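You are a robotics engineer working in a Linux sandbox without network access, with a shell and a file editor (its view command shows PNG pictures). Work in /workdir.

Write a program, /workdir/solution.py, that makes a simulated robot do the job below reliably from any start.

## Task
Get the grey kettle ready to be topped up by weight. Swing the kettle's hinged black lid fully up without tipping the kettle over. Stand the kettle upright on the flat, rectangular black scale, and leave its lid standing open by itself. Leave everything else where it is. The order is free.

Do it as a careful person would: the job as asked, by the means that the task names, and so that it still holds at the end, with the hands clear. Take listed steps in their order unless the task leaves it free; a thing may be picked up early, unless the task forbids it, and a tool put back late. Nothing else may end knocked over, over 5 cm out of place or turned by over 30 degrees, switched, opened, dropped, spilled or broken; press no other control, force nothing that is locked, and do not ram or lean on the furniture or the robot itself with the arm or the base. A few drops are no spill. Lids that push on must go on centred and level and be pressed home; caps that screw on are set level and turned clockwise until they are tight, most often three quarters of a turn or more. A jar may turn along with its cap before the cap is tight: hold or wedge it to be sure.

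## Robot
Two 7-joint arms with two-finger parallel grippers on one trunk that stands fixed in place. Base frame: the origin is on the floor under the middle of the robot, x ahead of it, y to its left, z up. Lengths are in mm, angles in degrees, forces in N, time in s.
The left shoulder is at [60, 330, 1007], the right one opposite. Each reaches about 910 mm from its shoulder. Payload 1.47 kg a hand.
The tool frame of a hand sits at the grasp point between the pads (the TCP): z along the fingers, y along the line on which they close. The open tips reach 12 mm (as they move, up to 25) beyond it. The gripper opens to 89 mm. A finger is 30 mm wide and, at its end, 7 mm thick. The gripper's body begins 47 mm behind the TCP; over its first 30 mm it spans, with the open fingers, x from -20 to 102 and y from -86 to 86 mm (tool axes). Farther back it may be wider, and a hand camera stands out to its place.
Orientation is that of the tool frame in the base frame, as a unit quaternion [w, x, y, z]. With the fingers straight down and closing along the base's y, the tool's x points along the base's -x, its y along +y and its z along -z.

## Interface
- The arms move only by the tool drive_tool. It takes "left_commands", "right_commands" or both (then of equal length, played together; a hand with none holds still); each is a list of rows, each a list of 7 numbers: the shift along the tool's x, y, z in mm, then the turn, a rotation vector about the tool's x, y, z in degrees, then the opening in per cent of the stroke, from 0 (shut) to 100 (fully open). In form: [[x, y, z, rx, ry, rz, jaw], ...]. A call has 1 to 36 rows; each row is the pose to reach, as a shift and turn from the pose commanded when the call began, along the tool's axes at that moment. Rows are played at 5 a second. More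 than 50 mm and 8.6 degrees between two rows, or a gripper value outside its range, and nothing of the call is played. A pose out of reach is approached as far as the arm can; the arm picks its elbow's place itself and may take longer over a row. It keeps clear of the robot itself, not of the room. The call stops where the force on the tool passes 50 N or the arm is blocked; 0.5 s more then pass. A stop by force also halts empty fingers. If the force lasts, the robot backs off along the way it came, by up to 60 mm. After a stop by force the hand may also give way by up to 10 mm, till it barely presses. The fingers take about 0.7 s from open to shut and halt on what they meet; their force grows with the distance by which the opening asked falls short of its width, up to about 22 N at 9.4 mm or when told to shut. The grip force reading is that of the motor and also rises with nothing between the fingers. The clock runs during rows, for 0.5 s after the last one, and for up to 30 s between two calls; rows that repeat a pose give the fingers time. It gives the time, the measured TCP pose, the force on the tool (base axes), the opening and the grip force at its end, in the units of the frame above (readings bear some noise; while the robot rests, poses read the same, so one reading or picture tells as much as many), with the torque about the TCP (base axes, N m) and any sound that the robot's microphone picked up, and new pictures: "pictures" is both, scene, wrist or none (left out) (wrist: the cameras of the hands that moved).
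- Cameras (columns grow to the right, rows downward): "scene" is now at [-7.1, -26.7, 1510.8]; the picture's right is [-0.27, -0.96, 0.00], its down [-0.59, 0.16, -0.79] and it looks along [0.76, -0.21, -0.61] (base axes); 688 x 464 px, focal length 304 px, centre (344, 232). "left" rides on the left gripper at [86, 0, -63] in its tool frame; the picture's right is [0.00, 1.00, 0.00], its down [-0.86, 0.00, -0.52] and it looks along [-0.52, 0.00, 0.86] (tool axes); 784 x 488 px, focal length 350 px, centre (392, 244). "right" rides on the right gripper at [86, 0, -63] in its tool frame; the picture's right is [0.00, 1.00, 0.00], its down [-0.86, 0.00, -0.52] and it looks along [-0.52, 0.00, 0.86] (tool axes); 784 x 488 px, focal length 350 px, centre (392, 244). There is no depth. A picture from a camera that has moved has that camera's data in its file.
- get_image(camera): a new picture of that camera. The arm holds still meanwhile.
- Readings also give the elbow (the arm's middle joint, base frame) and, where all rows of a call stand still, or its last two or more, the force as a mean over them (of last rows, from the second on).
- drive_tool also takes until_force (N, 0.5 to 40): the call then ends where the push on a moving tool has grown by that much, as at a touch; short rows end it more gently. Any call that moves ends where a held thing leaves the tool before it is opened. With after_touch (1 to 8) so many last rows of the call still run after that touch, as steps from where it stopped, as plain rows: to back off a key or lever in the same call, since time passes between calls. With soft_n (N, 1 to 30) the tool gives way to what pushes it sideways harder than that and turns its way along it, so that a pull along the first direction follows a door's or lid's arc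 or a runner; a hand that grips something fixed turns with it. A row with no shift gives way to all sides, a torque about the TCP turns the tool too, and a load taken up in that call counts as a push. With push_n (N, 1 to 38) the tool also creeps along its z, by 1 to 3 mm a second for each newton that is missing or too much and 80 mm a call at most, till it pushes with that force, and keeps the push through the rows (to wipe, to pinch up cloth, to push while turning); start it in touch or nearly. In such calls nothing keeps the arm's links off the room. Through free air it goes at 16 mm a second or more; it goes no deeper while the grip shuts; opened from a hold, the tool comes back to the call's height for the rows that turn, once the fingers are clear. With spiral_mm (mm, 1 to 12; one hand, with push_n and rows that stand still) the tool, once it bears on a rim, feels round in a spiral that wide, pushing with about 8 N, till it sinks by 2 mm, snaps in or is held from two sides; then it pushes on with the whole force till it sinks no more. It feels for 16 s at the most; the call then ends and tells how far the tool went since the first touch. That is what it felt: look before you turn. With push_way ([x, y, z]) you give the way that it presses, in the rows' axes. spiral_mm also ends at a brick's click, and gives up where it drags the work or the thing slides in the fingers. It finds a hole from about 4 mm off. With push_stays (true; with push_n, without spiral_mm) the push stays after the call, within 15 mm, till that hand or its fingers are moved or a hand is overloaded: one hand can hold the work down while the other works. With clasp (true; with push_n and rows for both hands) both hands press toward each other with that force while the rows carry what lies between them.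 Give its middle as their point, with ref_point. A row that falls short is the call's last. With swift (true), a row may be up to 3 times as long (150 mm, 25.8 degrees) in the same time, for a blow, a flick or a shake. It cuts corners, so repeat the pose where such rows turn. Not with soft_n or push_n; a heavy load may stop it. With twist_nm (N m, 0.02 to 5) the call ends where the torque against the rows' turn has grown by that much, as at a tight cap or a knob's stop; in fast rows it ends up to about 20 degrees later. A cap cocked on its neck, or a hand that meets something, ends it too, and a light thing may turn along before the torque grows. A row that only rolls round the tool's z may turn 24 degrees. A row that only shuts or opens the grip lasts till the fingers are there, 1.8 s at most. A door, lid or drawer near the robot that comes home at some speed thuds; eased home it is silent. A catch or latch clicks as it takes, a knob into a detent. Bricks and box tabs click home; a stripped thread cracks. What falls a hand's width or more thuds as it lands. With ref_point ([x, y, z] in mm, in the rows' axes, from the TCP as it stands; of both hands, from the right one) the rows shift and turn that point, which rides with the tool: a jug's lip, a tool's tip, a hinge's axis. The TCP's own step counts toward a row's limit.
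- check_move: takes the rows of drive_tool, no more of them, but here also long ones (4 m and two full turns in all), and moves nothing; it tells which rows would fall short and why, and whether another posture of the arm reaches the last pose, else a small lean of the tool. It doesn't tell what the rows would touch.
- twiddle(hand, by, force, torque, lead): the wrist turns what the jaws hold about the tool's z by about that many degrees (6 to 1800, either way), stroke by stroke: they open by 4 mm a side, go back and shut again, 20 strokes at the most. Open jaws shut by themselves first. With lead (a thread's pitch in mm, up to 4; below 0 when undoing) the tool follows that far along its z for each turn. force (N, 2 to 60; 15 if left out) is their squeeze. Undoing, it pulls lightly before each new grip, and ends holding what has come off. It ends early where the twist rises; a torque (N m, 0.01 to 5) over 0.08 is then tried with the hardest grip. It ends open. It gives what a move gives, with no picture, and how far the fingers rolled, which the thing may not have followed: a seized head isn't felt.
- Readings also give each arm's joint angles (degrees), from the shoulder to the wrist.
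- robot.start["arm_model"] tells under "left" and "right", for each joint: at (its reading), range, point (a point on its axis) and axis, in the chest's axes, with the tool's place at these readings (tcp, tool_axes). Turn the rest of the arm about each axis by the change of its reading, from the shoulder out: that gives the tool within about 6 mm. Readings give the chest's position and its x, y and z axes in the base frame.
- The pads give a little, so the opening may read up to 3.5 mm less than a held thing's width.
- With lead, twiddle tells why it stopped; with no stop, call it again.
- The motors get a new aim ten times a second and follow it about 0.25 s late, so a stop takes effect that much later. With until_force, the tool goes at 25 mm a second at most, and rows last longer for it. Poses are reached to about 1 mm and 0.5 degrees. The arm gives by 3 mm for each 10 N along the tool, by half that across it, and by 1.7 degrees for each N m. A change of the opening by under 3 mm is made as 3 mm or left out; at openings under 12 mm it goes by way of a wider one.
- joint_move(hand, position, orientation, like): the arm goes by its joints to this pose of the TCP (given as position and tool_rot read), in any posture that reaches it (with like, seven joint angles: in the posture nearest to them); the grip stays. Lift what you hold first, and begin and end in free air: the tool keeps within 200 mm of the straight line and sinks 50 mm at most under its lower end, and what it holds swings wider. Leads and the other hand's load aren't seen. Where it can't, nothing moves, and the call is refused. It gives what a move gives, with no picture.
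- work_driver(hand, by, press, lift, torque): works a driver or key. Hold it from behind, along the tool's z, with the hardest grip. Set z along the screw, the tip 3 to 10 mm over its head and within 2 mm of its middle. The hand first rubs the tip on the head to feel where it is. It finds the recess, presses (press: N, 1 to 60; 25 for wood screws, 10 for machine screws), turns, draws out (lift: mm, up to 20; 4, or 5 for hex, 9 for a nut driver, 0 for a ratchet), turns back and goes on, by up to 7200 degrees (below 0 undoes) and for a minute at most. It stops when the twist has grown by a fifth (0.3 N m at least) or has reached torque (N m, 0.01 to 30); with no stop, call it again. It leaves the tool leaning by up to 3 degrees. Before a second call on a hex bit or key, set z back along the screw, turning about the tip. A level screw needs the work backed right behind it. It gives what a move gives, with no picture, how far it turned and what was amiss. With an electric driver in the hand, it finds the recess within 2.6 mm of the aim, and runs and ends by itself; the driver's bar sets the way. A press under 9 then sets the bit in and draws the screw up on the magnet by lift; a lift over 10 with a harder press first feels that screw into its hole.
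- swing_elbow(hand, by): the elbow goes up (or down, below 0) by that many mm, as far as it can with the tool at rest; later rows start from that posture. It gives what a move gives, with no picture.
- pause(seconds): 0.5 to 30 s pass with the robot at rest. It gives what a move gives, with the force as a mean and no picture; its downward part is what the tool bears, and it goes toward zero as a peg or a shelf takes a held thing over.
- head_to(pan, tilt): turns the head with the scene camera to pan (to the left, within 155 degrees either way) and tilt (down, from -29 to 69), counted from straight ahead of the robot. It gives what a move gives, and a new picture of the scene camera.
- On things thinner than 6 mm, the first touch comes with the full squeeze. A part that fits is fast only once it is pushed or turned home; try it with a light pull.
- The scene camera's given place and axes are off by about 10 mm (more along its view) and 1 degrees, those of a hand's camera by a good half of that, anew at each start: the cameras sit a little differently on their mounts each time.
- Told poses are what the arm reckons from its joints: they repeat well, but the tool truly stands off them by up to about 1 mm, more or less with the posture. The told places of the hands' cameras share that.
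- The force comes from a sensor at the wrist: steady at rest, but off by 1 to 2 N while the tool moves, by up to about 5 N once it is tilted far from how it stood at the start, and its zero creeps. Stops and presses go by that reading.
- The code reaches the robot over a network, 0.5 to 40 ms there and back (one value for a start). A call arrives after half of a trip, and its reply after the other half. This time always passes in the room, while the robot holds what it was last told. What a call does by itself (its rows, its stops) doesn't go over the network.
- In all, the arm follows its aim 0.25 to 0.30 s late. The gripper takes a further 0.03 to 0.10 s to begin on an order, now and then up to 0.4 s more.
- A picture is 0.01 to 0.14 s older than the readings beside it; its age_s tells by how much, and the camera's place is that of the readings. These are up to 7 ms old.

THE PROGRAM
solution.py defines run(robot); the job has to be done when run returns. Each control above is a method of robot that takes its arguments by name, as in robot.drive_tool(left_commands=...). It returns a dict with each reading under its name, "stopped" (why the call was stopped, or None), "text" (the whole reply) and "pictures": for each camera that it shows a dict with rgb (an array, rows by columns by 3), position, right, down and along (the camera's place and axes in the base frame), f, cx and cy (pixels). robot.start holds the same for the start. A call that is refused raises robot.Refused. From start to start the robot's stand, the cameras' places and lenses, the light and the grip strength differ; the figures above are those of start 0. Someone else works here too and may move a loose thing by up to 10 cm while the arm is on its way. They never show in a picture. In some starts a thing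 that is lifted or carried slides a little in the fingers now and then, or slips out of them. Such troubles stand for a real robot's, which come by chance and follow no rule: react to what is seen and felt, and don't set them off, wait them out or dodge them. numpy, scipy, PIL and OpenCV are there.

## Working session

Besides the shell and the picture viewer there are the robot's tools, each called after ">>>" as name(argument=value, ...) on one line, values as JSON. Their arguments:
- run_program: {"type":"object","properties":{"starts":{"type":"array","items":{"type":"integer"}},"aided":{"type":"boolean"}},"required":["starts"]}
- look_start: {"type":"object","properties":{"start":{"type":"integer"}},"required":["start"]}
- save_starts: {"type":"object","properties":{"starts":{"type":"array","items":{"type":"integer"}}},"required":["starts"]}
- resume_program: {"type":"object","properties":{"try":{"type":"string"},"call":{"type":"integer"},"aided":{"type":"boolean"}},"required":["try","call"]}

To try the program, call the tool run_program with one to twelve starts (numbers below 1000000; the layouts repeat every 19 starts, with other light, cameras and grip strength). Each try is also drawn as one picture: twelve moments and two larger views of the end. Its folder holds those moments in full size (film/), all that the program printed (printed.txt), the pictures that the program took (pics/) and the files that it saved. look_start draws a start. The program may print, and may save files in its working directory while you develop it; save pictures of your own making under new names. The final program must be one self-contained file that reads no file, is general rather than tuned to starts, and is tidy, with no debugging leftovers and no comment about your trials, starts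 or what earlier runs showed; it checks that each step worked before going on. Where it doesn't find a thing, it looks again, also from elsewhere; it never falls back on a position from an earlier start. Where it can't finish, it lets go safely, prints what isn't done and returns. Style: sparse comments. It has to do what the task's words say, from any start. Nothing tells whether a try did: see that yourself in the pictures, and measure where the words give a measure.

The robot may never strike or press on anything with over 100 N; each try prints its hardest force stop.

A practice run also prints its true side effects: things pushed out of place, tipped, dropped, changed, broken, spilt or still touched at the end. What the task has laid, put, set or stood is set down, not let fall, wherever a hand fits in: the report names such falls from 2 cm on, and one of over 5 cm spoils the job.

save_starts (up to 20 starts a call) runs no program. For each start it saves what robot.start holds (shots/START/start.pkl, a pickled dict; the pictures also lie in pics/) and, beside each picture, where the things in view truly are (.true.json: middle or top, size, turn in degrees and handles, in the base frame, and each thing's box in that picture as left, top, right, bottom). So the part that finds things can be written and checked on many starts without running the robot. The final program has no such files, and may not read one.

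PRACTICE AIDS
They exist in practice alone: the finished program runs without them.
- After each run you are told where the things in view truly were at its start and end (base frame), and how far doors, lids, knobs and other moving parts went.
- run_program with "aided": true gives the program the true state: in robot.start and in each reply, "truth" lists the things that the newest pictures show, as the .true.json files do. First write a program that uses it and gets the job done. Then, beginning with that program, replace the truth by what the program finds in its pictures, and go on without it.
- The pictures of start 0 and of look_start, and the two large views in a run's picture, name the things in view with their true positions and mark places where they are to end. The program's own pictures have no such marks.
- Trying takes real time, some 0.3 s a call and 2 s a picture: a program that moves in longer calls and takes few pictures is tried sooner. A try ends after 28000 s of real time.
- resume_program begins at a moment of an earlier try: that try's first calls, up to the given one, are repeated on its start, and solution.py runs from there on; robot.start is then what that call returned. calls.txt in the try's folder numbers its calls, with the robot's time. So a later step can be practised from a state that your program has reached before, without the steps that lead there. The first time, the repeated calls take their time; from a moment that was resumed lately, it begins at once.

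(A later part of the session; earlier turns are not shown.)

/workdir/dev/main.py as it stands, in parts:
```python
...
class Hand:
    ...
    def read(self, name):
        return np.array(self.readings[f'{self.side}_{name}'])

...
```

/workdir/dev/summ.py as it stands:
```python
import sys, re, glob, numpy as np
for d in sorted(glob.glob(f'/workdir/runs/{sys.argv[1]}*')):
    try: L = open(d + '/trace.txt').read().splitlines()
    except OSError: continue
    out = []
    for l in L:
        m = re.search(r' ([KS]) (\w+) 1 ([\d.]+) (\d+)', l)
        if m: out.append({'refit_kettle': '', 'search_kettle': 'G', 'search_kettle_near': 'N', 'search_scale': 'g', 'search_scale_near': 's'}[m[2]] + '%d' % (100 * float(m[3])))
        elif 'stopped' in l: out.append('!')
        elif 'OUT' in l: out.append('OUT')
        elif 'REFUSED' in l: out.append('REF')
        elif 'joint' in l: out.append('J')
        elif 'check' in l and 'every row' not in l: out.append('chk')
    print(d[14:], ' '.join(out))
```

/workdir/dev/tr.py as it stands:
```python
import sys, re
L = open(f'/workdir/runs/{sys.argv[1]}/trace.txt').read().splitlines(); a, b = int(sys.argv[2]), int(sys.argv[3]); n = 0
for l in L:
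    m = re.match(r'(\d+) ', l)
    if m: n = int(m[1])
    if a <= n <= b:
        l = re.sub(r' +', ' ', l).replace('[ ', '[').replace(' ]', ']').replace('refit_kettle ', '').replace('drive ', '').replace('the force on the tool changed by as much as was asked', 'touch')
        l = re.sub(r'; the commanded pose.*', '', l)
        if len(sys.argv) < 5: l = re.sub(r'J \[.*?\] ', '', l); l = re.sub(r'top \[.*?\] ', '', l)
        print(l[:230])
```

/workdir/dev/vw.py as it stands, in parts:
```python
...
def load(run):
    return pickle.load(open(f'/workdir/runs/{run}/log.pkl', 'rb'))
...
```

>>> run_program(starts=[30,31,32,33,34,35,36,37,38,39,40,41], aided=true)

```text
start 30: the program ran to its end; ended at 129 s after 79 calls; force stops 0; side effects: none; picture: runs/017_start30/film.png
truly, at the start (base frame, mm): kettle lid middle [593.0, -106.0, 972.0], turned to -0.0 degrees (shut 0.0, open 82.0); kettle middle [591.0, -134.0, 871.0], turned -91.0 degrees; kitchen scale pan top [615.0, 117.0, 791.0], turned -91.0 degrees
truly, at the end (base frame, mm): kettle lid middle [613.0, 60.0, 1047.0], turned to 81.8 degrees (shut 0.0, open 82.0); kettle middle [613.0, 82.0, 889.0], turned -91.0 degrees; kettle switch middle [516.0, 59.0, 813.0], turned to 0.0 degrees (shut 0.0, open 14.0); kitchen scale tare button middle [510.0, 65.0, 792.0], slid to -0.0 (shut 0.0, open 2.0); mug middle [494.0, -440.0, 820.0], turned -126.0 degrees; kitchen scale middle [597.0, 118.0, 782.0], turned -91.0 degrees
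truly, parts that move: kettle lid turns from 0 (shut) to 82 (open) degrees: -0 at the start, -0 to 82 on the way, 81.8 at the end; kitchen scale tare button slides from 0 (shut) to 2 (open) mm: -0 at the start, -0 to -0 on the way, -0 at the end; kettle switch turns from 0 (shut) to 14 (open) degrees: -0 at the start, -0 to -0 on the way, 0 at the end; top cutlery unit drawer slides from 0 (shut) to 437 (open) mm: 0 at the start, 0 to 0 on the way, 0 at the end
Done: the kettle stands on the scale with its lid up.
calls 79 t 129.1

start 31: the program ran to its end; ended at 468 s after 300 calls; force stops 0; side effects: none; picture: runs/017_start31/film.png
truly, at the start (base frame, mm): kettle lid middle [651.0, -23.0, 972.0], turned to -0.0 degrees (shut 0.0, open 82.0); kettle middle [652.0, -51.0, 871.0], turned -86.0 degrees; kitchen scale pan top [653.0, 201.0, 791.0], turned -86.0 degrees
truly, at the end (base frame, mm): kettle lid middle [615.0, -140.0, 1029.0], turned to 81.9 degrees (shut 0.0, open 82.0); kettle middle [612.0, -119.0, 871.0], turned -83.0 degrees; kitchen scale pan top [653.0, 201.0, 791.0], turned -86.0 degrees; kitchen scale tare button middle [553.0, 139.0, 792.0], slid to -0.0 (shut 0.0, open 2.0); kitchen scale middle [635.0, 199.0, 782.0], turned -86.0 degrees; kettle switch middle [519.0, -155.0, 795.0], turned to 0.0 degrees (shut 0.0, open 14.0); mug middle [583.0, -365.0, 820.0], turned -121.0 degrees
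truly, parts that move: kettle lid turns from 0 (shut) to 82 (open) degrees: -0 at the start, -0 to 82 on the way, 81.9 at the end; kitchen scale tare button slides from 0 (shut) to 2 (open) mm: -0 at the start, -0 to -0 on the way, -0 at the end; kettle switch turns from 0 (shut) to 14 (open) degrees: -0 at the start, -0 to -0 on the way, 0 at the end
Setback: the kettle is not as it was.
Not done: the kettle is not on the scale.
calls 300 t 467.8

start 32: the program ran to its end; ended at 126 s after 79 calls; force stops 0; side effects: none; picture: runs/017_start32/film.png
truly, at the start (base frame, mm): kettle lid middle [581.0, -59.0, 972.0], turned to -0.0 degrees (shut 0.0, open 82.0); kettle middle [580.0, -87.0, 871.0], turned -91.0 degrees; kitchen scale pan top [603.0, 164.0, 791.0], turned -91.0 degrees; kettle switch middle [483.0, -108.0, 795.0], turned to -0.0 degrees (shut 0.0, open 14.0); kitchen scale tare button middle [498.0, 112.0, 792.0], slid to -0.0 (shut 0.0, open 2.0)
truly, at the end (base frame, mm): kettle lid middle [605.0, 113.0, 1047.0], turned to 81.8 degrees (shut 0.0, open 82.0); kettle middle [605.0, 135.0, 889.0], turned -91.0 degrees; kettle switch middle [508.0, 113.0, 813.0], turned to 0.0 degrees (shut 0.0, open 14.0); kitchen scale tare button middle [498.0, 112.0, 792.0], slid to -0.0 (shut 0.0, open 2.0); mug middle [483.0, -393.0, 820.0], turned -126.0 degrees; kitchen scale middle [585.0, 165.0, 782.0], turned -91.0 degrees
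truly, parts that move: kettle lid turns from 0 (shut) to 82 (open) degrees: -0 at the start, -0 to 82 on the way, 81.8 at the end; kettle switch turns from 0 (shut) to 14 (open) degrees: -0 at the start, -0 to -0 on the way, 0 at the end; kitchen scale tare button slides from 0 (shut) to 2 (open) mm: -0 at the start, -0 to -0 on the way, -0 at the end; top cutlery unit drawer slides from 0 (shut) to 437 (open) mm: 0 at the start, 0 to 0 on the way, 0 at the end
Done: the kettle stands on the scale with its lid up.
calls 79 t 126.0

start 33: the program ran to its end; ended at 124 s after 79 calls; force stops 0; side effects: none; picture: runs/017_start33/film.png
truly, at the start (base frame, mm): kettle lid middle [608.0, -109.0, 972.0], turned to -0.0 degrees (shut 0.0, open 82.0); kettle middle [608.0, -137.0, 871.0], turned -89.0 degrees; kitchen scale pan top [621.0, 115.0, 791.0], turned -89.0 degrees
truly, at the end (base frame, mm): kettle lid middle [623.0, 60.0, 1047.0], turned to 81.7 degrees (shut 0.0, open 82.0); kettle middle [623.0, 81.0, 889.0], turned -89.0 degrees; kettle switch middle [526.0, 56.0, 813.0], turned to 0.0 degrees (shut 0.0, open 14.0); kitchen scale tare button middle [518.0, 58.0, 792.0], slid to -0.0 (shut 0.0, open 2.0); mug middle [523.0, -447.0, 820.0], turned -124.0 degrees; kitchen scale middle [603.0, 115.0, 782.0], turned -89.0 degrees
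truly, parts that move: kettle lid turns from 0 (shut) to 82 (open) degrees: -0 at the start, -0 to 82 on the way, 81.7 at the end; kitchen scale tare button slides from 0 (shut) to 2 (open) mm: -0 at the start, -0 to -0 on the way, -0 at the end; kettle switch turns from 0 (shut) to 14 (open) degrees: -0 at the start, -0 to -0 on the way, 0 at the end; top cutlery unit drawer slides from 0 (shut) to 437 (open) mm: 0 at the start, 0 to 0 on the way, 0 at the end
Done: the kettle stands on the scale with its lid up.
calls 79 t 123.2

start 34: the program ran to its end; ended at 211 s after 134 calls; force stops 0; side effects: none; picture: runs/017_start34/film.png
truly, at the start (base frame, mm): kettle lid middle [614.0, -140.0, 972.0], turned to -0.0 degrees (shut 0.0, open 82.0); kettle middle [612.0, -167.0, 871.0], turned -95.0 degrees; kitchen scale pan top [650.0, 82.0, 791.0], turned -95.0 degrees
truly, at the end (base frame, mm): kettle lid middle [649.0, 29.0, 1047.0], turned to 81.8 degrees (shut 0.0, open 82.0); kettle middle [650.0, 50.0, 889.0], turned -94.0 degrees; kettle switch middle [552.0, 32.0, 813.0], turned to 0.0 degrees (shut 0.0, open 14.0); kitchen scale tare button middle [542.0, 35.0, 792.0], slid to -0.0 (shut 0.0, open 2.0); mug middle [497.0, -468.0, 820.0], turned -130.0 degrees; kitchen scale middle [632.0, 83.0, 782.0], turned -95.0 degrees; mug middle [503.0, -639.0, 820.0], turned -155.0 degrees
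truly, parts that move: kettle lid turns from 0 (shut) to 82 (open) degrees: -0 at the start, -0 to 82 on the way, 81.8 at the end; kitchen scale tare button slides from 0 (shut) to 2 (open) mm: -0 at the start, -0 to -0 on the way, -0 at the end; kettle switch turns from 0 (shut) to 14 (open) degrees: -0 at the start, -0 to -0 on the way, 0 at the end; top cutlery unit drawer slides from 0 (shut) to 437 (open) mm: 0 at the start, 0 to 0 on the way, 0 at the end
Setback: the kettle is not as it was.
Done: the kettle stands on the scale with its lid up.
calls 134 t 210.7

start 35: the program ran to its end; ended at 228 s after 136 calls; force stops 0; side effects: none; picture: runs/017_start35/film.png
truly, at the start (base frame, mm): kettle lid middle [582.0, -98.0, 972.0], turned to -0.0 degrees (shut 0.0, open 82.0); kettle middle [579.0, -126.0, 871.0], turned -97.0 degrees; kitchen scale pan top [627.0, 121.0, 791.0], turned -97.0 degrees; kettle switch middle [480.0, -138.0, 795.0], turned to -0.0 degrees (shut 0.0, open 14.0); mug middle [452.0, -422.0, 820.0], turned -132.0 degrees
truly, at the end (base frame, mm): kettle lid middle [639.0, 71.0, 1047.0], turned to 81.7 degrees (shut 0.0, open 82.0); kettle middle [635.0, 93.0, 889.0], turned -80.0 degrees; kettle switch middle [544.0, 52.0, 813.0], turned to 0.0 degrees (shut 0.0, open 14.0); kitchen scale tare button middle [517.0, 79.0, 792.0], slid to -0.0 (shut 0.0, open 2.0); tea box middle [780.0, -542.0, 1419.0], turned -90.0 degrees; mug middle [452.0, -422.0, 820.0], turned -132.0 degrees; kitchen scale middle [609.0, 124.0, 782.0], turned -97.0 degrees; mug middle [452.0, -593.0, 820.0], turned -157.0 degrees
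truly, parts that move: kettle lid turns from 0 (shut) to 82 (open) degrees: -0 at the start, -0 to 82 on the way, 81.7 at the end; kettle switch turns from 0 (shut) to 14 (open) degrees: -0 at the start, -0 to -0 on the way, 0 at the end; kitchen scale tare button slides from 0 (shut) to 2 (open) mm: -0 at the start, -0 to -0 on the way, -0 at the end; top cutlery unit drawer slides from 0 (shut) to 437 (open) mm: 0 at the start, 0 to 0 on the way, 0 at the end
Setback: the kettle slipped from the fingers.
Done: the kettle stands on the scale with its lid up.
calls 136 t 227.4

start 36: the program ran to its end; ended at 127 s after 81 calls; force stops 0; side effects: none; picture: runs/017_start36/film.png
truly, at the start (base frame, mm): kettle lid middle [595.0, -115.0, 972.0], turned to -0.0 degrees (shut 0.0, open 82.0); kettle middle [594.0, -143.0, 871.0], turned -91.0 degrees; kitchen scale pan top [614.0, 108.0, 791.0], turned -91.0 degrees
truly, at the end (base frame, mm): kettle lid middle [613.0, 55.0, 1047.0], turned to 81.9 degrees (shut 0.0, open 82.0); kettle middle [614.0, 76.0, 889.0], turned -93.0 degrees; kettle switch middle [516.0, 57.0, 813.0], turned to 0.0 degrees (shut 0.0, open 14.0); kitchen scale tare button middle [510.0, 54.0, 792.0], slid to -0.0 (shut 0.0, open 2.0); mug middle [501.0, -451.0, 820.0], turned -126.0 degrees; kitchen scale middle [596.0, 108.0, 782.0], turned -91.0 degrees
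truly, parts that move: kettle lid turns from 0 (shut) to 82 (open) degrees: -0 at the start, -0 to 82 on the way, 81.9 at the end; kitchen scale tare button slides from 0 (shut) to 2 (open) mm: -0 at the start, -0 to -0 on the way, -0 at the end; kettle switch turns from 0 (shut) to 14 (open) degrees: -0 at the start, -0 to -0 on the way, 0 at the end; top cutlery unit drawer slides from 0 (shut) to 437 (open) mm: 0 at the start, 0 to 0 on the way, 0 at the end
Done: the kettle stands on the scale with its lid up.
calls 81 t 127.0

start 37: the program ran to its end; ended at 155 s after 97 calls; force stops 0; side effects: none; picture: runs/017_start37/film.png
truly, at the start (base frame, mm): kettle lid middle [602.0, -94.0, 972.0], turned to -0.0 degrees (shut 0.0, open 82.0); kettle middle [600.0, -122.0, 871.0], turned -93.0 degrees; kitchen scale pan top [632.0, 129.0, 791.0], turned -93.0 degrees
truly, at the end (base frame, mm): kettle lid middle [626.0, 75.0, 1047.0], turned to 81.9 degrees (shut 0.0, open 82.0); kettle middle [628.0, 97.0, 889.0], turned -97.0 degrees; kettle switch middle [529.0, 84.0, 813.0], turned to 0.0 degrees (shut 0.0, open 14.0); kitchen scale tare button middle [525.0, 79.0, 792.0], slid to -0.0 (shut 0.0, open 2.0); mug middle [493.0, -425.0, 820.0], turned -128.0 degrees; kitchen scale middle [614.0, 130.0, 782.0], turned -93.0 degrees; mug middle [504.0, -596.0, 820.0], turned -153.0 degrees
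truly, parts that move: kettle lid turns from 0 (shut) to 82 (open) degrees: -0 at the start, -0 to 82 on the way, 81.9 at the end; kitchen scale tare button slides from 0 (shut) to 2 (open) mm: -0 at the start, -0 to -0 on the way, -0 at the end; kettle switch turns from 0 (shut) to 14 (open) degrees: -0 at the start, -0 to -0 on the way, 0 at the end; top cutlery unit drawer slides from 0 (shut) to 437 (open) mm: 0 at the start, 0 to 0 on the way, 0 at the end
Setback: the kettle is not as it was.
Done: the kettle stands on the scale with its lid up.
calls 97 t 155.1

start 38: the program ran to its end; ended at 239 s after 149 calls; force stops 0; side effects: none; picture: runs/017_start38/film.png
truly, at the start (base frame, mm): kettle lid middle [639.0, -139.0, 972.0], turned to -0.0 degrees (shut 0.0, open 82.0); kettle middle [636.0, -167.0, 871.0], turned -95.0 degrees; kitchen scale pan top [675.0, 82.0, 791.0], turned -95.0 degrees
truly, at the end (base frame, mm): kettle lid middle [678.0, 32.0, 1047.0], turned to 81.8 degrees (shut 0.0, open 82.0); kettle middle [677.0, 54.0, 889.0], turned -88.0 degrees; kettle switch middle [581.0, 26.0, 813.0], turned to 0.0 degrees (shut 0.0, open 14.0); kitchen scale tare button middle [567.0, 36.0, 792.0], slid to -0.0 (shut 0.0, open 2.0); mug middle [520.0, -467.0, 820.0], turned -130.0 degrees; tea box middle [852.0, -575.0, 1419.0], turned -88.0 degrees; kitchen scale middle [657.0, 83.0, 782.0], turned -95.0 degrees
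truly, parts that move: kettle lid turns from 0 (shut) to 82 (open) degrees: -0 at the start, -0 to 82 on the way, 81.8 at the end; kitchen scale tare button slides from 0 (shut) to 2 (open) mm: -0 at the start, -0 to -0 on the way, -0 at the end; kettle switch turns from 0 (shut) to 14 (open) degrees: -0 at the start, -0 to -0 on the way, 0 at the end; top cutlery unit drawer slides from 0 (shut) to 437 (open) mm: 0 at the start, 0 to 0 on the way, 0 at the end
Setback: the kettle does not hang in the hand.
Done: the kettle stands on the scale with its lid up.
calls 149 t 238.4

start 39: the program ran to its end; ended at 225 s after 138 calls; force stops 0; side effects: none; picture: runs/017_start39/film.png
truly, at the start (base frame, mm): kettle lid middle [576.0, -69.0, 972.0], turned to -0.0 degrees (shut 0.0, open 82.0); kettle middle [574.0, -97.0, 871.0], turned -94.0 degrees; kitchen scale pan top [609.0, 153.0, 791.0], turned -94.0 degrees; kettle switch middle [476.0, -114.0, 795.0], turned to -0.0 degrees (shut 0.0, open 14.0); kitchen scale tare button middle [502.0, 105.0, 792.0], slid to -0.0 (shut 0.0, open 2.0)
truly, at the end (base frame, mm): kettle lid middle [616.0, 97.0, 1047.0], turned to 81.9 degrees (shut 0.0, open 82.0); kettle middle [613.0, 119.0, 889.0], turned -83.0 degrees; kettle switch middle [520.0, 83.0, 813.0], turned to 0.0 degrees (shut 0.0, open 14.0); kitchen scale tare button middle [502.0, 105.0, 792.0], slid to -0.0 (shut 0.0, open 2.0); tea box middle [796.0, -502.0, 1419.0], turned -87.0 degrees; mug middle [462.0, -398.0, 820.0], turned -129.0 degrees; kitchen scale middle [591.0, 154.0, 782.0], turned -94.0 degrees
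truly, parts that move: kettle lid turns from 0 (shut) to 82 (open) degrees: -0 at the start, -0 to 82 on the way, 81.9 at the end; kettle switch turns from 0 (shut) to 14 (open) degrees: -0 at the start, -0 to -0 on the way, 0 at the end; kitchen scale tare button slides from 0 (shut) to 2 (open) mm: -0 at the start, -0 to -0 on the way, -0 at the end; top cutlery unit drawer slides from 0 (shut) to 437 (open) mm: 0 at the start, 0 to 0 on the way, 0 at the end
Setback: the kettle does not hang in the hand.
Done: the kettle stands on the scale with its lid up.
calls 138 t 224.9

start 40: the program ran to its end; ended at 155 s after 101 calls; force stops 0; side effects: none; picture: runs/017_start40/film.png
truly, at the start (base frame, mm): kettle lid middle [603.0, -151.0, 972.0], turned to -0.0 degrees (shut 0.0, open 82.0); kettle middle [601.0, -179.0, 871.0], turned -93.0 degrees; kitchen scale pan top [634.0, 71.0, 791.0], turned -93.0 degrees
truly, at the end (base frame, mm): kettle lid middle [639.0, 21.0, 1047.0], turned to 81.8 degrees (shut 0.0, open 82.0); kettle middle [637.0, 43.0, 889.0], turned -87.0 degrees; kettle switch middle [542.0, 14.0, 813.0], turned to 0.0 degrees (shut 0.0, open 14.0); kitchen scale tare button middle [527.0, 22.0, 792.0], slid to -0.0 (shut 0.0, open 2.0); mug middle [493.0, -482.0, 820.0], turned -128.0 degrees; kitchen scale middle [616.0, 72.0, 782.0], turned -93.0 degrees; mug middle [502.0, -653.0, 820.0], turned -153.0 degrees
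truly, parts that move: kettle lid turns from 0 (shut) to 82 (open) degrees: -0 at the start, -0 to 82 on the way, 81.8 at the end; kitchen scale tare button slides from 0 (shut) to 2 (open) mm: -0 at the start, -0 to -0 on the way, -0 at the end; kettle switch turns from 0 (shut) to 14 (open) degrees: -0 at the start, -0 to -0 on the way, 0 at the end; top cutlery unit drawer slides from 0 (shut) to 437 (open) mm: 0 at the start, 0 to 0 on the way, 0 at the end
Setback: the handle was not reached.
Done: the kettle stands on the scale with its lid up.
calls 101 t 154.8

start 41: the program ran to its end; ended at 151 s after 97 calls; force stops 0; side effects: none; picture: runs/017_start41/film.png
truly, at the start (base frame, mm): kettle lid middle [588.0, -126.0, 972.0], turned to -0.0 degrees (shut 0.0, open 82.0); kettle middle [585.0, -154.0, 871.0], turned -96.0 degrees; kitchen scale pan top [629.0, 94.0, 791.0], turned -96.0 degrees; kitchen scale tare button middle [520.0, 50.0, 792.0], slid to -0.0 (shut 0.0, open 2.0)
truly, at the end (base frame, mm): kettle lid middle [624.0, 41.0, 1047.0], turned to 81.8 degrees (shut 0.0, open 82.0); kettle middle [626.0, 62.0, 889.0], turned -97.0 degrees; kettle switch middle [528.0, 49.0, 813.0], turned to 0.0 degrees (shut 0.0, open 14.0); kitchen scale tare button middle [520.0, 50.0, 792.0], slid to -0.0 (shut 0.0, open 2.0); tea box middle [793.0, -567.0, 1419.0], turned -89.0 degrees; mug middle [463.0, -452.0, 820.0], turned -131.0 degrees; kitchen scale middle [611.0, 96.0, 782.0], turned -96.0 degrees; mug middle [465.0, -623.0, 820.0], turned -156.0 degrees; tea tin middle [777.0, -711.0, 1436.0], turned -92.0 degrees
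truly, parts that move: kettle lid turns from 0 (shut) to 82 (open) degrees: -0 at the start, -0 to 82 on the way, 81.8 at the end; kitchen scale tare button slides from 0 (shut) to 2 (open) mm: -0 at the start, -0 to -0 on the way, -0 at the end; kettle switch turns from 0 (shut) to 14 (open) degrees: -0 at the start, -0 to -0 on the way, 0 at the end; top cutlery unit drawer slides from 0 (shut) to 437 (open) mm: 0 at the start, 0 to 0 on the way, 0 at the end
Setback: the kettle is not as it was.
Done: the kettle stands on the scale with its lid up.
calls 97 t 150.6
```

```bash
cd /workdir; export OMP_NUM_THREADS=1 OPENBLAS_NUM_THREADS=1; python3 dev/summ.py 017 | cut -c1-700; python3 dev/tr.py 017_start31 0 85 j | cut -c1-200
```

```text
017_start30 G92 G90 g100 g99 99 97 97 95 ! 95 81 N83 N92 s90 s92 J 85 84 84 82 76 s100 81 s100 82 s100 84 s100 85 s98 89 s96 88 s100 ! N95 N93 s96 s77
017_start31 G93 G93 g100 g100 97 94 94 93 ! 95 81 N86 N90 s97 s90 J 89 91 26 N85 N80 s77 s97 J 97 83 83 84 ! 84 74 77 OUT N75 N86 s93 s97 97 82 82 84 ! 83 73 OUT N77 N84 s90 s95 96 83 84 84 ! 83 67 OUT N74 N87 s97 s98 97 82 82 84 ! 85 68 OUT N80 N83 s100 s98 95 83 83 84 ! 83 67 OUT N75 N89 s90 s95 96 79 80 84 ! 84 65 OUT N80 N88 s90 s98 96 82 82 83 ! 85 68 OUT N73 N87 s90 s97 97 80 81 86 ! 82 65 OUT N79 N89 s87 s97 96 82 83 83 ! 84 68 N86 N88 s83 s95
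017_start32 G87 G90 g100 g91 97 92 93 92 ! 95 84 N82 N89 s83 s93 J 91 92 90 85 75 s100 80 s100 78 s100 81 s100 86 s100 85 s99 83 s100 ! N95 N98 s98 s98
017_start33 G32 G91 g100 g96 97 92 91 91 ! 94 76 N85 N92 s100 s95 J 92 92 92 85 80 s100 87 s100 90 s100 89 s100 93 s99 93 s97 90 s100 ! N95 N97 s97 s96
017_start34 G93 G91 g100 g100 98 93 92 93 ! 95 85 N86 N91 s93 s93 J 89 90 87 ! 12 N90 N85 s78 s87 J 93 73 75 76 ! 78 71 66 N85 N92 s7 s98 J 89 89 85 78 68 s100 80 s100 85 s100 82 s100 78 s97 83 s100 85 s99 81 s99 83 s100 ! N93 N94 s96 s79
017_start35 G68 G93 g100 g94 98 96 96 93 ! 95 81 N85 N90 s100 s96 J 86 88 87 83 71 s100 ! N87 N90 s81 s90 J 98 90 91 91 ! 93 79 N88 N86 s100 s90 J 85 84 85 81 71 s100 78 s100 83 s100 82 s99 80 s99 84 s95 84 s100 ! N91 N95 s87 s76
017_start36 G33 G94 g99 g100 98 94 95 93 ! 95 81 N82 N92 s93 s87 J 85 85 85 82 74 s100 83 s100 82 s100 83 s100 89 s99 86 s99 89 s100 ! N93 N97 s98 s75
017_start37 G92 G93 g100 g92 98 96 62 N88 N87 s100 s89 98 89 89 87 ! 90 79 N82 N88 s17 s90 J 84 86 84 77 72 s100 80 s100 80 s100 80 s100 79 s99 82 s100 85 s100 85 s100 ! N95 N97 s99 s80
017_start38 G34 G93 g100 g99 97 96 97 94 ! 95 82 N84 N91 s87 s93 J 89 89 87 84 80 s100 91 s100 ! 89 N88 N85 s83 s90 J 97 88 90 91 ! 93 78 76 N82 N91 s100 s93 J 90 89 85 82 80 s100 89 s100 ! 86 s100 OUT 77 s100 81 s98 82 s99 81 s99 83 s95 81 s98 ! N91 N97 s98 s79
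017_start39 G35 G90 g100 g91 97 96 94 93 ! 96 82 N85 N92 s100 s91 J 87 86 86 85 84 s100 87 s100 ! 60 N88 N90 s81 s91 J 99 86 88 91 ! 91 78 N90 N92 s100 s84 J 86 84 86 81 82 s100 83 s100 82 s98 83 s98 84 s99 83 s98 ! N92 N95 s83 s70
017_start40 G93 G93 g100 g99 98 94 95 93 ! 95 79 N84 N89 s97 s91 J 88 86 85 ! 77 ! 80 ! 80 N75 N88 s77 s95 87 86 84 79 71 s100 84 s100 81 s100 81 s100 81 s99 90 s98 85 s97 85 s100 ! N91 N93 s100 s62
017_start41 G94 G94 g100 g93 98 94 96 95 ! 97 81 N84 N94 s90 s91 J 87 88 86 ! 16 N78 N87 s76 s84 85 86 84 79 73 s100 78 s100 80 s100 82 s100 81 s100 82 s100 80 s100 83 s100 ! N92 N93 s99 s81
 mount left [4.2 -9.3 1.9] [0.3 0.1 -0.] 0.83 83
 mount right [-0.8 -1.8 4.] [-0.2 0. 0.3] 0.87 96
 K search_kettle 1 0.93 69 [654.8 -26.1 775.3] tilt 0.1 lid 0.0 err [5.1 -6.5 2.3] top [4.7 -6.4 2.3] [-0. -0.1 -0.] low 775 true tilt 0 low 773 lid -0.0 2.3
 K search_kettle 1 0.93 125 [649.6 -20.3 769.6] tilt 0.2 lid 0.0 err [-0.2 -0.7 -3.4] top [0.7 -0.7 -3.4] [0. 0.2 0.2] low 769 true tilt 0 low 773 lid -0.0 2.7
 S search_scale 1 1.0 84 [642.5 194. 770.1] tilt 0.0 lid 0.0 err [7.5 -5.8 -2.9] true [653.0, 201.0] 0.8
 S search_scale 1 1.0 77 [633.7 198.7 768.8] tilt 0.0 lid 0.0 err [-1.4 -1.1 -4.2] true [653.0, 201.0] 0.8
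3 left t 10.4 [566.3 174.2 1100.] J [92 -60 -74 135 24 18 -176] F [0.2 0.1 1.] w 0.0 
4 right t 13.1 [542.4 -38.6 1149.5] J [37 -2 0 100 -18 58 -141] F [0.1 0.1 0.3] w 48.8 
 mount right [-1.4 -1.8 4.5] [-0.2 0. 0.2] 1.0 87
 K 1 0.97 172 [650. -21.4 771.6] tilt 0.2 lid 0.0 err [0.2 -1.8 -1.4] top [0.2 -1.1 -1.4] [-0.2 0. 0.] low 771 true tilt 0 low 773 lid -0.0 0.5
6 check every row is in reach
7 right t 15.4 [610.4 -10.5 1073.8] J [35 12 -1 95 -20 48 -140] F [0. -0.4 0.3] w 48.8 
 K 1 0.94 225 [649.4 -20.1 772.] tilt 0.1 lid 0.1 err [-0.3 -0.5 -1.] top [-0.3 -0.2 -1.] [-0.1 0. 0.1] low 772 true tilt 0 low 773 lid -0.0 0.7
9 left t 17.9 [614.7 108. 1021.1] J [113 -72 -89 129 -2 5 -164] F [0.1 0.2 1.2] w 0.0 
 K 1 0.94 226 [650.1 -20.2 772.1] tilt 0.2 lid 0.1 err [0.3 -0.7 -0.9] top [-0. -0.3 -0.9] [-0.1 -0.1 0.1] low 772 true tilt 0 low 773 lid -0.0 0.7
11 left t 19.9 [639.5 59.8 1000.4] J [125 -76 -95 122 -14 0 -156] F [0.1 -0.1 1.3] w 0.0 
 K 1 0.93 212 [650.2 -20.3 772.1] tilt 0.2 lid 0.2 err [0.4 -0.8 -0.9] top [0. -0.3 -0.9] [-0.1 -0.1 0.1] low 772 true tilt 0 low 773 lid -0.0 0.8
13 pause [0.1 -0.1 1.2]
14 left t 24.0 [639.5 60. 985.7] J [125 -77 -96 122 -15 0 -157] F [0. -0.5 2.] w 0.0 stopped in row 8 (left hand): touch
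15 left t 25.5 [639.3 60.1 985.5] J [125 -78 -96 123 -16 -1 -158] F [-1.4 0.7 14.9] w 0.0 
16 pause [-1.4 0.7 15.]
 K 1 0.95 211 [650. -20.4 772.] tilt 0.2 lid 0.2 err [0.2 -0.8 -1.] top [-0.1 -0.3 -1.] [-0.2 -0.1 0.2] low 772 true tilt 0 low 773 lid -0.0 0.6
18 right t 30.7 [644.8 -7.6 1012.4] J [33 19 -1 95 -20 41 -140] F [-0.1 0.2 0.3] w 48.8 
 K 1 0.81 241 [650.9 -20.3 772.] tilt 0.5 lid 0.4 err [1.1 -0.7 -1.] top [-0.6 -0. -1.] [-0.2 -0.5 -0.] low 771 true tilt 0 low 773 lid -0.0 0.9
20 right t 33.0 [644.5 -7.2 1013.] J [33 19 -1 95 -20 41 -140] F [-2.6 0.3 0.2] w 24.1 
21 right t 38.5 [652.4 -113.5 1052.3] J [-63 75 92 122 5 5 -176] F [-1.3 -0.9 4.5] w 23.1 
22 right t 39.9 [652.1 -113. 1050.6] J [-63 75 92 122 5 5 -176] F [-0.5 -0.2 1.] w 48.5 
23 right t 41.8 [630.7 -157.1 1056.5] J [-72 79 94 127 -9 10 -166] F [-0.5 -0.1 1.] w 48.5 
24 right t 43.4 [631.5 -156.4 1172.5] J [-71 72 104 119 -14 16 -149] F [-0.5 0. 1.1] w 48.5 
25 left t 44.4 [639.5 63.5 990.8] J [124 -75 -96 122 -15 1 -155] F [0.2 -0.2 0.9] w 0.0 
26 left t 45.5 [615.8 107.7 1021.] J [114 -76 -91 128 -19 5 -152] F [0.2 -0.2 1.2] w 0.0 
27 left t 47.0 [565.6 173.7 1099.7] J [96 -74 -77 135 -17 17 -145] F [0.1 0. 1.1] w 0.0 
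28 right t 50.4 [500.9 -320.4 1222.2] J [-139 45 140 128 18 44 -55] F [-0.6 0.4 0.8] w 88.4 
 K search_kettle_near 1 0.86 190 [654.5 -25.3 774.4] tilt 0.3 lid 82.0 err [4.1 -1.6 1.4] top [3.3 -0.8 1.4] [-0.2 -0.2 0.5] low 774 true tilt 0 low 773 lid 82.0 2.5
 K search_kettle_near 1 0.9 126 [646.8 -18.6 766.8] tilt 0.8 lid 82.0 err [-3.5 5.1 -6.2] top [-0.8 5. -6.2] [0. 0.8 0.8] low 766 true tilt 0 low 773 lid 82.0 1.7
 S search_scale_near 1 0.97 29 [639. 197.8 770.1] tilt 0.0 lid 0.0 err [3.9 -1.7 -2.9] true [653.0, 201.0] 0.2
 S search_scale_near 1 0.9 57 [630.9 202.1 769.8] tilt 0.0 lid 0.0 err [-4.2 2.3 -3.2] true [653.0, 201.0] 0.2
31 right t 56.8 [504.6 -325.9 1225.3] J [-138 45 139 127 18 44 -55] F [-0.5 0. 0.8] w 88.4 
32 left t 58.7 [566. 172.7 1250.2] J [98 -65 -63 120 -12 28 -134] F [-0.2 0. 1.4] w 53.1 
33 joint left t 61.9 [487.1 -61.6 1249.7] J [116 -11 -53 100 -67 63 -13] F [0.5 0.3 0.6] w 53.1 
34 left t 63.2 [487.1 -61.7 1163.9] J [112 -11 -52 112 -73 55 -2] F [0.7 0.3 0.7] w 53.1 
 K 1 0.89 238 [653. -21.1 773.3] tilt 0.4 lid 81.8 err [2.6 2.6 0.3] top [1.7 1.3 0.3] [0.4 -0.2 0.4] low 773 true tilt 0 low 773 lid 82.0 0.4
36 check every row is in reach
37 left t 65.3 [483.2 -99.8 1061.9] J [113 9 -56 117 -84 47 25] F [0.3 0.4 0.8] w 53.5 
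 K 1 0.91 283 [651.8 -20.7 774.4] tilt 0.6 lid 82.0 err [1.4 2.9 1.4] top [-0. 1.6 1.4] [0.4 -0.4 0.5] low 774 true tilt 0 low 773 lid 82.0 0.4
39 left t 67.2 [519. -119.8 983.1] J [106 35 -54 111 -86 44 47] F [0.1 0.3 1.2] w 53.5 
 mount left [4.1 -9.7 2.2] [0.1 0.1 -0.1] 0.96 77
 K 1 0.26 99 [634.2 -63.1 774.2] tilt 3.6 lid 81.8 err [19.9 16.4 2.2] top [30.3 9.4 1.8] [1.8 3.1 -7.] low 769 true tilt 0 low 772 lid 82.0 0.6
41 left t 69.4 [482.9 -99.4 1062.2] J [113 9 -56 117 -84 47 26] F [0. 0. 0.9] w 53.1 
42 left t 71.0 [487.4 -61.2 1163.6] J [116 -12 -55 112 -74 56 -1] F [0.6 0.4 0.3] w 53.5 
 K search_kettle_near 1 0.85 160 [610.6 -83. 775.7] tilt 0.7 lid 1.2 err [0.5 3. 2.7] top [-1. 1.2 2.6] [0.5 -0.4 0.4] low 775 true tilt 0 low 773 lid 2.9 2.3
 K search_kettle_near 1 0.8 98 [608.6 -83.1 773.9] tilt 0.4 lid 0.2 err [-1.5 3. 0.9] top [-2.1 1.7 0.9] [0.4 -0.2 0.2] low 773 true tilt 0 low 773 lid 2.9 1.8
 S search_scale_near 1 0.77 66 [636.8 194.8 770.2] tilt 0.0 lid 0.0 err [1.8 -4.7 -2.8] true [653.0, 201.0] 0.1
 S search_scale_near 1 0.97 68 [632.1 203.9 769.6] tilt 0.0 lid 0.0 err [-3. 4.1 -3.4] true [653.0, 201.0] 0.1
45 left t 76.7 [487. -61.5 1249.4] J [115 -11 -52 100 -66 62 -13] F [0.2 0.3 0.6] w 0.0 
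46 joint left t 80.6 [505.8 100.4 1250.] J [60 -34 -32 129 62 25 -175] F [-0.1 0. 1.] w 0.0 
47 left t 82.3 [507.1 99.3 1105.9] J [95 -59 -62 148 36 -6 -176] F [-0.3 -0.3 1.2] w 0.0 
48 right t 87.1 [501.3 -114.5 1153.6] J [-106 24 145 115 -32 60 -140] F [-0.3 0.1 0.4] w 48.5 
 K 1 0.97 171 [610.5 -86.6 773.] tilt 0.6 lid 1.6 err [0.3 -0.6 0.] top [-1.9 -0.3 0.] [-0.1 -0.6 0.2] low 772 true tilt 0 low 773 lid 2.9 0.4
50 check every row is in reach
51 right t 89.1 [567.6 -80.1 1074.4] J [-100 6 130 114 -22 42 -147] F [-0.3 0.2 0.7] w 48.5 
 K 1 0.83 197 [611.6 -86.7 772.5] tilt 1.0 lid 1.9 err [1.4 -0.6 -0.5] top [-1.9 0.5 -0.6] [-0.3 -0.9 0.] low 771 true tilt 0 low 773 lid 2.9 0.6
53 left t 91.3 [561.8 38.9 1020.7] J [121 -68 -88 140 6 -19 -165] F [-0.1 0. 1.] w 0.0 
 K 1 0.83 197 [611.6 -86.8 772.5] tilt 1.0 lid 2.0 err [1.5 -0.7 -0.5] top [-1.9 0.5 -0.6] [-0.4 -1. 0.1] low 771 true tilt 0 low 773 lid 2.9 0.7
55 left t 93.2 [590.3 -7.3 1000.2] J [134 -67 -97 131 -9 -22 -153] F [0. 0. 1.5] w 0.0 
 K 1 0.84 189 [609.4 -86.5 773.] tilt 0.7 lid 2.5 err [-0.8 -0.5 -0.] top [-3. 0.9 -0.] [-0.4 -0.6 0.7] low 772 true tilt 0 low 773 lid 2.9 0.5
57 pause [0. 0.1 1.5]
58 left t 96.9 [590.2 -7.1 985.4] J [135 -69 -99 131 -10 -23 -154] F [0.3 -0.1 1.6] w 0.0 stopped in row 8 (left hand): touch
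59 left t 98.5 [590.1 -7. 985.2] J [135 -69 -101 131 -17 -24 -148] F [-1.2 2.3 15.6] w 0.0 
60 pause [-1.2 2.2 15.5]
 K 1 0.84 184 [609.3 -86.6 772.7] tilt 0.8 lid 2.6 err [-0.8 -0.6 -0.3] top [-3. 0.9 -0.3] [-0.4 -0.6 0.6] low 772 true tilt 0 low 773 lid 2.9 0.7
62 right t 103.6 [601.3 -74.9 1017.1] J [-101 -7 126 116 -3 30 -160] F [-0.1 0.1 0.2] w 48.5 
 K 1 0.74 179 [610.4 -86.8 771.8] tilt 0.4 lid 3.3 err [0.3 -0.7 -1.2] top [-0.6 0.2 -1.3] [-0.3 -0.3 0.2] low 771 true tilt 0 low 773 lid 2.9 0.8
64 right t 105.4 [603.2 -75.2 1015.1] J [-102 -8 127 115 -1 31 -162] F [0.1 0.3 0.3] w 48.5 
 K 1 0.77 185 [609.9 -86.8 771.6] tilt 0.3 lid 3.3 err [-0.2 -0.8 -1.4] top [-0.7 0.2 -1.4] [-0.3 -0.1 0.3] low 771 true tilt 0 low 773 lid 2.9 0.7
66 right t 107.5 [603.9 -75.8 1015.5] J [-102 -8 127 115 0 31 -162] F [0.7 -1.5 0.7] w 23.8 
67 right t 109.0 [606.1 -88. 1031.3] J [-125 -3 147 117 18 29 -176] F [2.2 -0.5 -0.6] w 23.8 OUT 
68 right t 110.4 [605.9 -88.1 1032.] J [-124 -3 147 117 18 29 -176] F [-0.6 0.1 0.5] w 48.5 
69 right t 111.5 [582.8 -104.1 1073.3] J [-123 6 145 118 7 34 -169] F [-0.3 0.3 0.3] w 48.5 
70 right t 113.9 [583.6 -104.1 1171.3] J [-119 7 142 103 4 50 -164] F [-0.6 0. 0.2] w 48.5 
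71 left t 114.9 [590.2 -7.6 990.7] J [135 -65 -100 131 -14 -22 -146] F [-0.2 -0.1 1.1] w 0.0 
72 left t 116.2 [562. 38.7 1020.6] J [121 -63 -94 140 -16 -19 -144] F [0.1 0.1 1.1] w 0.0 
73 left t 117.8 [506.7 101.1 1105.7] J [95 -61 -72 150 -16 -6 -134] F [-0.1 0.1 1.1] w 0.0 
74 right t 122.3 [458.7 -386. 1221.7] J [-154 46 141 128 25 56 -65] F [-0.3 0. 0.8] w 88.4 
 K search_kettle_near 1 0.75 115 [613.5 -85.3 775.4] tilt 0.7 lid 0.3 err [3.9 0.7 2.4] top [1.8 1.7 2.3] [-0.3 -0.6 0.6] low 774 true tilt 0 low 773 lid 2.9 1.8
 K search_kettle_near 1 0.86 106 [607.7 -86.1 776.2] tilt 0.4 lid 0.2 err [-2. -0.1 3.2] top [-3.1 -0.8 3.2] [0.2 -0.3 -0.1] low 776 true tilt 0 low 773 lid 2.9 1.4
 S search_scale_near 1 0.93 28 [640. 201. 769.6] tilt 0.0 lid 0.0 err [5. 1.4 -3.4] true [653.0, 201.0] 0.2
 S search_scale_near 1 0.97 61 [632.5 202.5 769.2] tilt 0.0 lid 0.0 err [-2.6 2.7 -3.8] true [653.0, 201.0] 0.1
77 left t 126.8 [504.7 98.8 1106.7] J [95 -61 -72 150 -16 -6 -134] F [0. 0.2 1.2] w 0.0 
78 right t 131.7 [498.5 -114.9 1155.3] J [-114 22 151 115 -28 59 -143] F [-0.1 -0.1 0.1] w 48.5 
 K 1 0.97 170 [610.4 -86.8 772.9] tilt 0.5 lid 1.0 err [0.8 -0.8 -0.1] top [-0.9 -0.6 -0.1] [-0. -0.5 0.2] low 772 true tilt 0 low 773 lid 2.9 0.5
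80 check every row is in reach
81 right t 134.6 [567.7 -80.2 1075.1] J [-109 5 140 114 -21 42 -147] F [-0.2 0. 0.4] w 48.5 
 K 1 0.82 195 [612.6 -86.4 772.4] tilt 1.2 lid 1.7 err [2.9 -0.4 -0.6] top [-1. 0.6 -0.7] [-0.3 -1.1 -0.1] low 771 true tilt 0 low 773 lid 2.9 0.5
83 left t 136.9 [563.3 39.1 1020.] J [121 -65 -92 140 -10 -19 -151] F [-0.2 0.1 1.1] w 0.0 
 K 1 0.82 195 [612.5 -86.7 772.3] tilt 1.2 lid 1.9 err [2.9 -0.6 -0.7] top [-1.2 0.6 -0.8] [-0.3 -1.2 -0.1] low 771 true tilt 0 low 773 lid 2.9 0.5
85 left t 138.6 [589.9 -6.3 1000.1] J [134 -66 -98 131 -10 -22 -152] F [-0.2 0. 1.2] w 0.0 
 K 1 0.84 191 [609.2 -86.3 773.1] tilt 0.7 lid 2.5 err [-0.5 -0.3 0.1] top [-2.7 0.9 0.1] [-0.3 -0.6 0.6] low 772 true tilt 0 low 773 lid 2.9 0.6
```

```bash
cd /workdir; export OMP_NUM_THREADS=1 OPENBLAS_NUM_THREADS=1; cat dev/kin.py; cat > dev/sw.py <<'E'
import sys, re, glob
for run in sys.argv[1:]:
  for d in sorted(glob.glob(f'/workdir/runs/{run}*')):
    L = [l for l in open(d + '/trace.txt').read().splitlines() if re.match(r'\d+ (drive|joint) right', l)]
    for i, l in enumerate(L):
        w = float(re.search(r' w ([\d.]+)', l)[1])
        if 15 < w < 30 and not 15 < float(re.search(r' w ([\d.]+)', L[i-1])[1]) < 30:
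            f = lambda l: re.sub(' +', ' ', re.search(r'(\[.*?\]) J (\[.*?\])', l).expand(r'\2'))
            print(d[-11:], re.sub(' +', ' ', re.search(r'\[.*?\]', l)[0]), f(l), f(L[i+1]), 'OUT' if 'OUT' in L[i+1] else '', 'park', f(L[i+5]))
E
python3 dev/sw.py 014 016 017 | awk '!/start31/ || n++<3'
```

```text
import pickle, numpy as np
from scipy.spatial.transform import Rotation as Rot
from scipy.optimize import least_squares
from lib0 import *
S=pickle.load(open('/workdir/shots/0/start.pkl','rb'))
CH=np.array([0,0,1007.])
def fk(side,q):
    m=S['arm_model'][side]; R=np.eye(3); t=np.zeros(3); pts=[]; axs=[]
    for i in range(7):
        p=np.array(m['point'][i]); a=unit(m['axis'][i])
        pts.append(R@p+t+CH); axs.append(R@a)
        Ri=Rot.from_rotvec(a*np.radians(q[i]-m['at'][i])).as_matrix()
        t=R@(p-Ri@p)+t; R=R@Ri
    return R@np.array(m['tcp'])+t+CH, R@np.array(m['tool_axes']).T, np.array(pts), np.array(axs)
def ik(side,p,R,q0=None,it=80):
    m=S['arm_model'][side]; q=np.array(m['at'] if q0 is None else q0,float); rg=np.array(m['range'])
    for k in range(it):
        pp,RR,pts,axs=fk(side,q)
        e=np.r_[(p-pp)/300,Rot.from_matrix(R@RR.T).as_rotvec()]
        if np.abs(e).max()<1e-4: break
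        J=np.vstack([np.cross(axs,pp-pts).T/300,axs.T])
        d=J.T@np.linalg.solve(J@J.T+2e-3*np.eye(6),e); d*=min(1,.2/np.abs(d).max())
        q=np.clip(q+np.degrees(d),rg[:,0],rg[:,1])
    return q,np.linalg.norm(e[:3])*300,np.degrees(np.linalg.norm(e[3:]))
if __name__=='__main__':
    p,R,pts,ax=fk('right',[74.0, -65.8, -28.5, 139.1, -47.2, 73.1, -159.5]); print(p,quat(R),pts)
    for i in range(6): print(np.linalg.norm(pts[i+1]-pts[i]))
    best=max((np.linalg.norm(fk('right',[0,0,0,a,0,0,0])[2][4]-[60,-330,1007]),a) for a in range(0,60)); print(best)
/014_start0 [ 635. -122.8 1012.4] [ 57 10 -36 110 -12 36 -145] [ -81 87 92 130 -45 9 -136]  park [-129 59 126 120 -3 55 -50]
014_start12 [ 646. -8. 1012.7] [ 56 21 -28 95 -6 39 -149] [ -62 75 92 122 6 5 -177]  park [-139 45 140 129 18 44 -54]
014_start21 [ 569. -182. 1014.4] [ 75 -12 -53 127 -38 38 -130] [ 79 -86 -84 143 -22 15 -156]  park [ 34 -54 -54 117 11 68 -64]
014_start22 [ 585.4 -109.9 1013.3] [ 68 2 -42 117 -24 38 -132] [ 91 -77 -85 145 -15 -2 -158]  park [ 31 -53 -46 126 16 60 -62]
014_start24 [ 515.9 -44.6 1014.6] [ 62 -1 -22 118 -33 48 -109] [ 91 -53 -86 162 -32 -33 -128]  park [ 30 -71 -34 139 5 58 -44]
014_start24 [ 544.9 2.3 1017.7] [ 62 5 -24 113 -25 40 -124] [ 106 -75 -80 148 10 -16 -177]  park [ 20 -58 -25 140 24 53 -55]
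014_start25 [ 604.4 -88.9 1014.2] [ 72 7 -47 114 -13 34 -144] [ 99 -78 -85 135 -3 7 -171]  park [ 37 -52 -46 126 13 54 -58]
014_start26 [ 606.1 -79.1 1014.1] [ 62 9 -36 111 -17 38 -137] [ 99 -74 -82 139 9 -2 -177]  park [ 31 -50 -42 127 19 55 -61]
014_start27 [ 646.7 -54.9 1013.7] [ 55 17 -30 101 -6 37 -150] [ -70 76 93 125 6 7 -177]  park [-138 46 134 125 16 48 -58]
014_start29 [ 609.1 -72.1 1014. ] [ 60 8 -34 112 -12 34 -147] [ -76 89 93 129 -40 14 -143]  park [-135 60 133 128 1 51 -47]
/014_start4 [ 639.3 -71.5 1013.7] [ 61 15 -37 104 -6 37 -150] [ -72 90 93 124 -46 12 -138]  park [-128 58 130 125 -4 49 -44]
016_start22 [ 565. -62.3 1013.1] [ 71 3 -39 116 -25 40 -125] [ 96 -74 -82 149 1 -10 -169]  park [ 24 -56 -36 133 19 56 -59]
016_start24 [ 600.1 -79.5 1014.3] [ 61 7 -34 112 -20 39 -132] [ 98 -74 -82 142 8 -6 -177]  park [ 32 -51 -43 128 18 55 -61]
016_start26 [ 605.6 -79.1 1013.9] [ 62 9 -35 110 -16 38 -138] [ 99 -75 -83 139 8 -2 -177]  park [ 33 -51 -43 128 17 54 -60]
016_start29 [ 530.6 -95.2 1013.9] [ 51 -7 -19 126 -29 38 -129] [ 86 -80 -82 150 -12 4 -162]  park [ 24 -62 -39 132 13 63 -57]
017_start30 [ 588.8 -89.7 1013.8] [ 71 4 -44 116 -20 35 -137] [ 96 -77 -83 140 0 4 -171]  park [ 32 -53 -43 128 15 56 -59]
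017_start31 [ 644.5 -7.2 1013. ] [ 33 19 -1 95 -20 41 -140] [ -63 75 92 122 5 5 -176]  park [-139 45 140 128 18 44 -55]
017_start31 [ 603.9 -75.8 1015.5] [-102 -8 127 115 0 31 -162] [-125 -3 147 117 18 29 -176] OUT park [-154 46 141 128 25 56 -65]
017_start31 [ 601.1 -76.2 1016.8] [-110 -6 135 115 -5 31 -158] [-113 -2 136 118 18 28 -176] OUT park [-154 46 141 127 25 56 -66]
017_start32 [ 577.3 -42.3 1013.8] [ 51 6 -18 112 -24 39 -130] [ 101 -74 -82 142 10 -5 -177]  park [ 28 -55 -35 134 18 53 -56]
017_start33 [ 603.3 -92.1 1012.7] [ 71 6 -46 115 -14 34 -145] [ 99 -77 -85 134 -2 9 -170]  park [ 36 -53 -46 126 12 55 -58]
017_start34 [ 612. -123.2 1014.2] [ 64 6 -42 114 -17 35 -141] [ 93 -76 -83 138 6 4 -177]  park [ 37 -50 -50 121 15 59 -62]
017_start34 [ 586.3 -222.9 1016.8] [ 70 -12 -55 127 -29 33 -142] [ 81 -91 -84 133 -20 25 -160]  park [ 41 -52 -61 109 10 70 -67]
017_start35 [ 580.7 -81.2 1014.9] [ 58 4 -29 115 -24 40 -128] [ 95 -74 -80 147 10 -8 -177]  park [ 28 -53 -40 129 18 57 -60]
017_start35 [ 593.2 -98.3 1019.1] [ 64 1 -40 119 -8 30 -159] [ 102 -88 -85 125 -15 25 -164]  park [ 35 -54 -45 127 12 56 -58]
017_start36 [ 591.1 -99. 1014.8] [ 41 2 -15 117 -22 36 -138] [ 95 -77 -83 139 5 6 -177]  park [ 33 -53 -44 126 14 57 -60]
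017_start37 [ 594.1 -142.9 1012.8] [ 67 0 -45 120 -22 35 -140] [ 89 -82 -85 138 -16 10 -161]  park [ 36 -52 -51 120 12 62 -63]
017_start38 [ 636.2 -122.8 1014.1] [ 66 12 -46 110 -9 35 -147] [ -81 87 92 130 -42 8 -139]  park [-129 57 125 119 -1 55 -51]
017_start38 [ 650.3 -130.9 1017.4] [ -49 39 86 105 -64 53 -127] [ -73 100 99 115 -39 31 -149]  park [-125 57 123 116 -3 55 -50]
017_start39 [ 573.2 -52.3 1013.8] [ 51 5 -18 113 -25 41 -127] [ 99 -74 -80 146 10 -8 -177]  park [ 26 -55 -36 133 19 55 -58]
017_start39 [ 612.4 -37.1 1017. ] [ 61 11 -34 109 1 32 -165] [ -67 80 93 118 2 22 -177]  park [-142 52 140 130 14 48 -53]
017_start40 [ 599.1 -134.4 1014.4] [ 72 2 -49 118 -20 35 -140] [ 91 -80 -85 138 -14 8 -161]  park [ 36 -52 -50 121 13 60 -62]
017_start41 [ 585.7 -110.7 1013.5] [ 68 2 -42 118 -24 38 -132] [ 91 -78 -86 145 -17 -2 -157]  park [ 32 -54 -46 126 14 59 -61]
```

```bash
cd /workdir; python3 - <<'E'
import pickle
s = pickle.load(open('shots/0/start.pkl','rb'))
import json
m = s['arm_model']['right']
print(json.dumps(m)[:1800])
E
grep -n "^67\|^66\|^68" runs/017_start31/calls.txt | cut -c1-300
```

```text
{"at": [69.1, -28.11, -26.17, 95.08, -12.8, 110.2, -138.8], "range": [[-175.0, 175.0], [-116.0, 118.0], [-175.0, 175.0], [-3.0, 181.0], [-175.0, 175.0], [-95.0, 178.0], [-175.0, 175.0]], "point": [[60.0, -330.0, 0.0], [60.0, -330.0, 0.0], [10.7, -459.0, 258.4], [47.2, -428.4, 280.6], [281.0, -246.4, 469.1], [281.0, -246.4, 469.1], [338.0, -196.5, 372.0]], "axis": [[0.0, 0.0, 1.0], [-0.9342, 0.3568, 0.0], [-0.1681, -0.4401, 0.8821], [-0.6997, 0.6836, 0.2078], [0.7066, 0.6189, 0.3431], [-0.6588, 0.7523, -0.0004], [-0.0015, -0.0019, -1.0]], "slides": [false, false, false, false, false, false, false], "tcp": [337.8, -196.8, 222.2], "tool_axes": [[-1.0, -0.0002, 0.0015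], [-0.0002, 1.0, -0.0019], [-0.0015, -0.0019, -1.0]]}
66:66 107.5 s drive_tool
67:67 109.0 s drive_tool
68:68 110.4 s drive_tool
```

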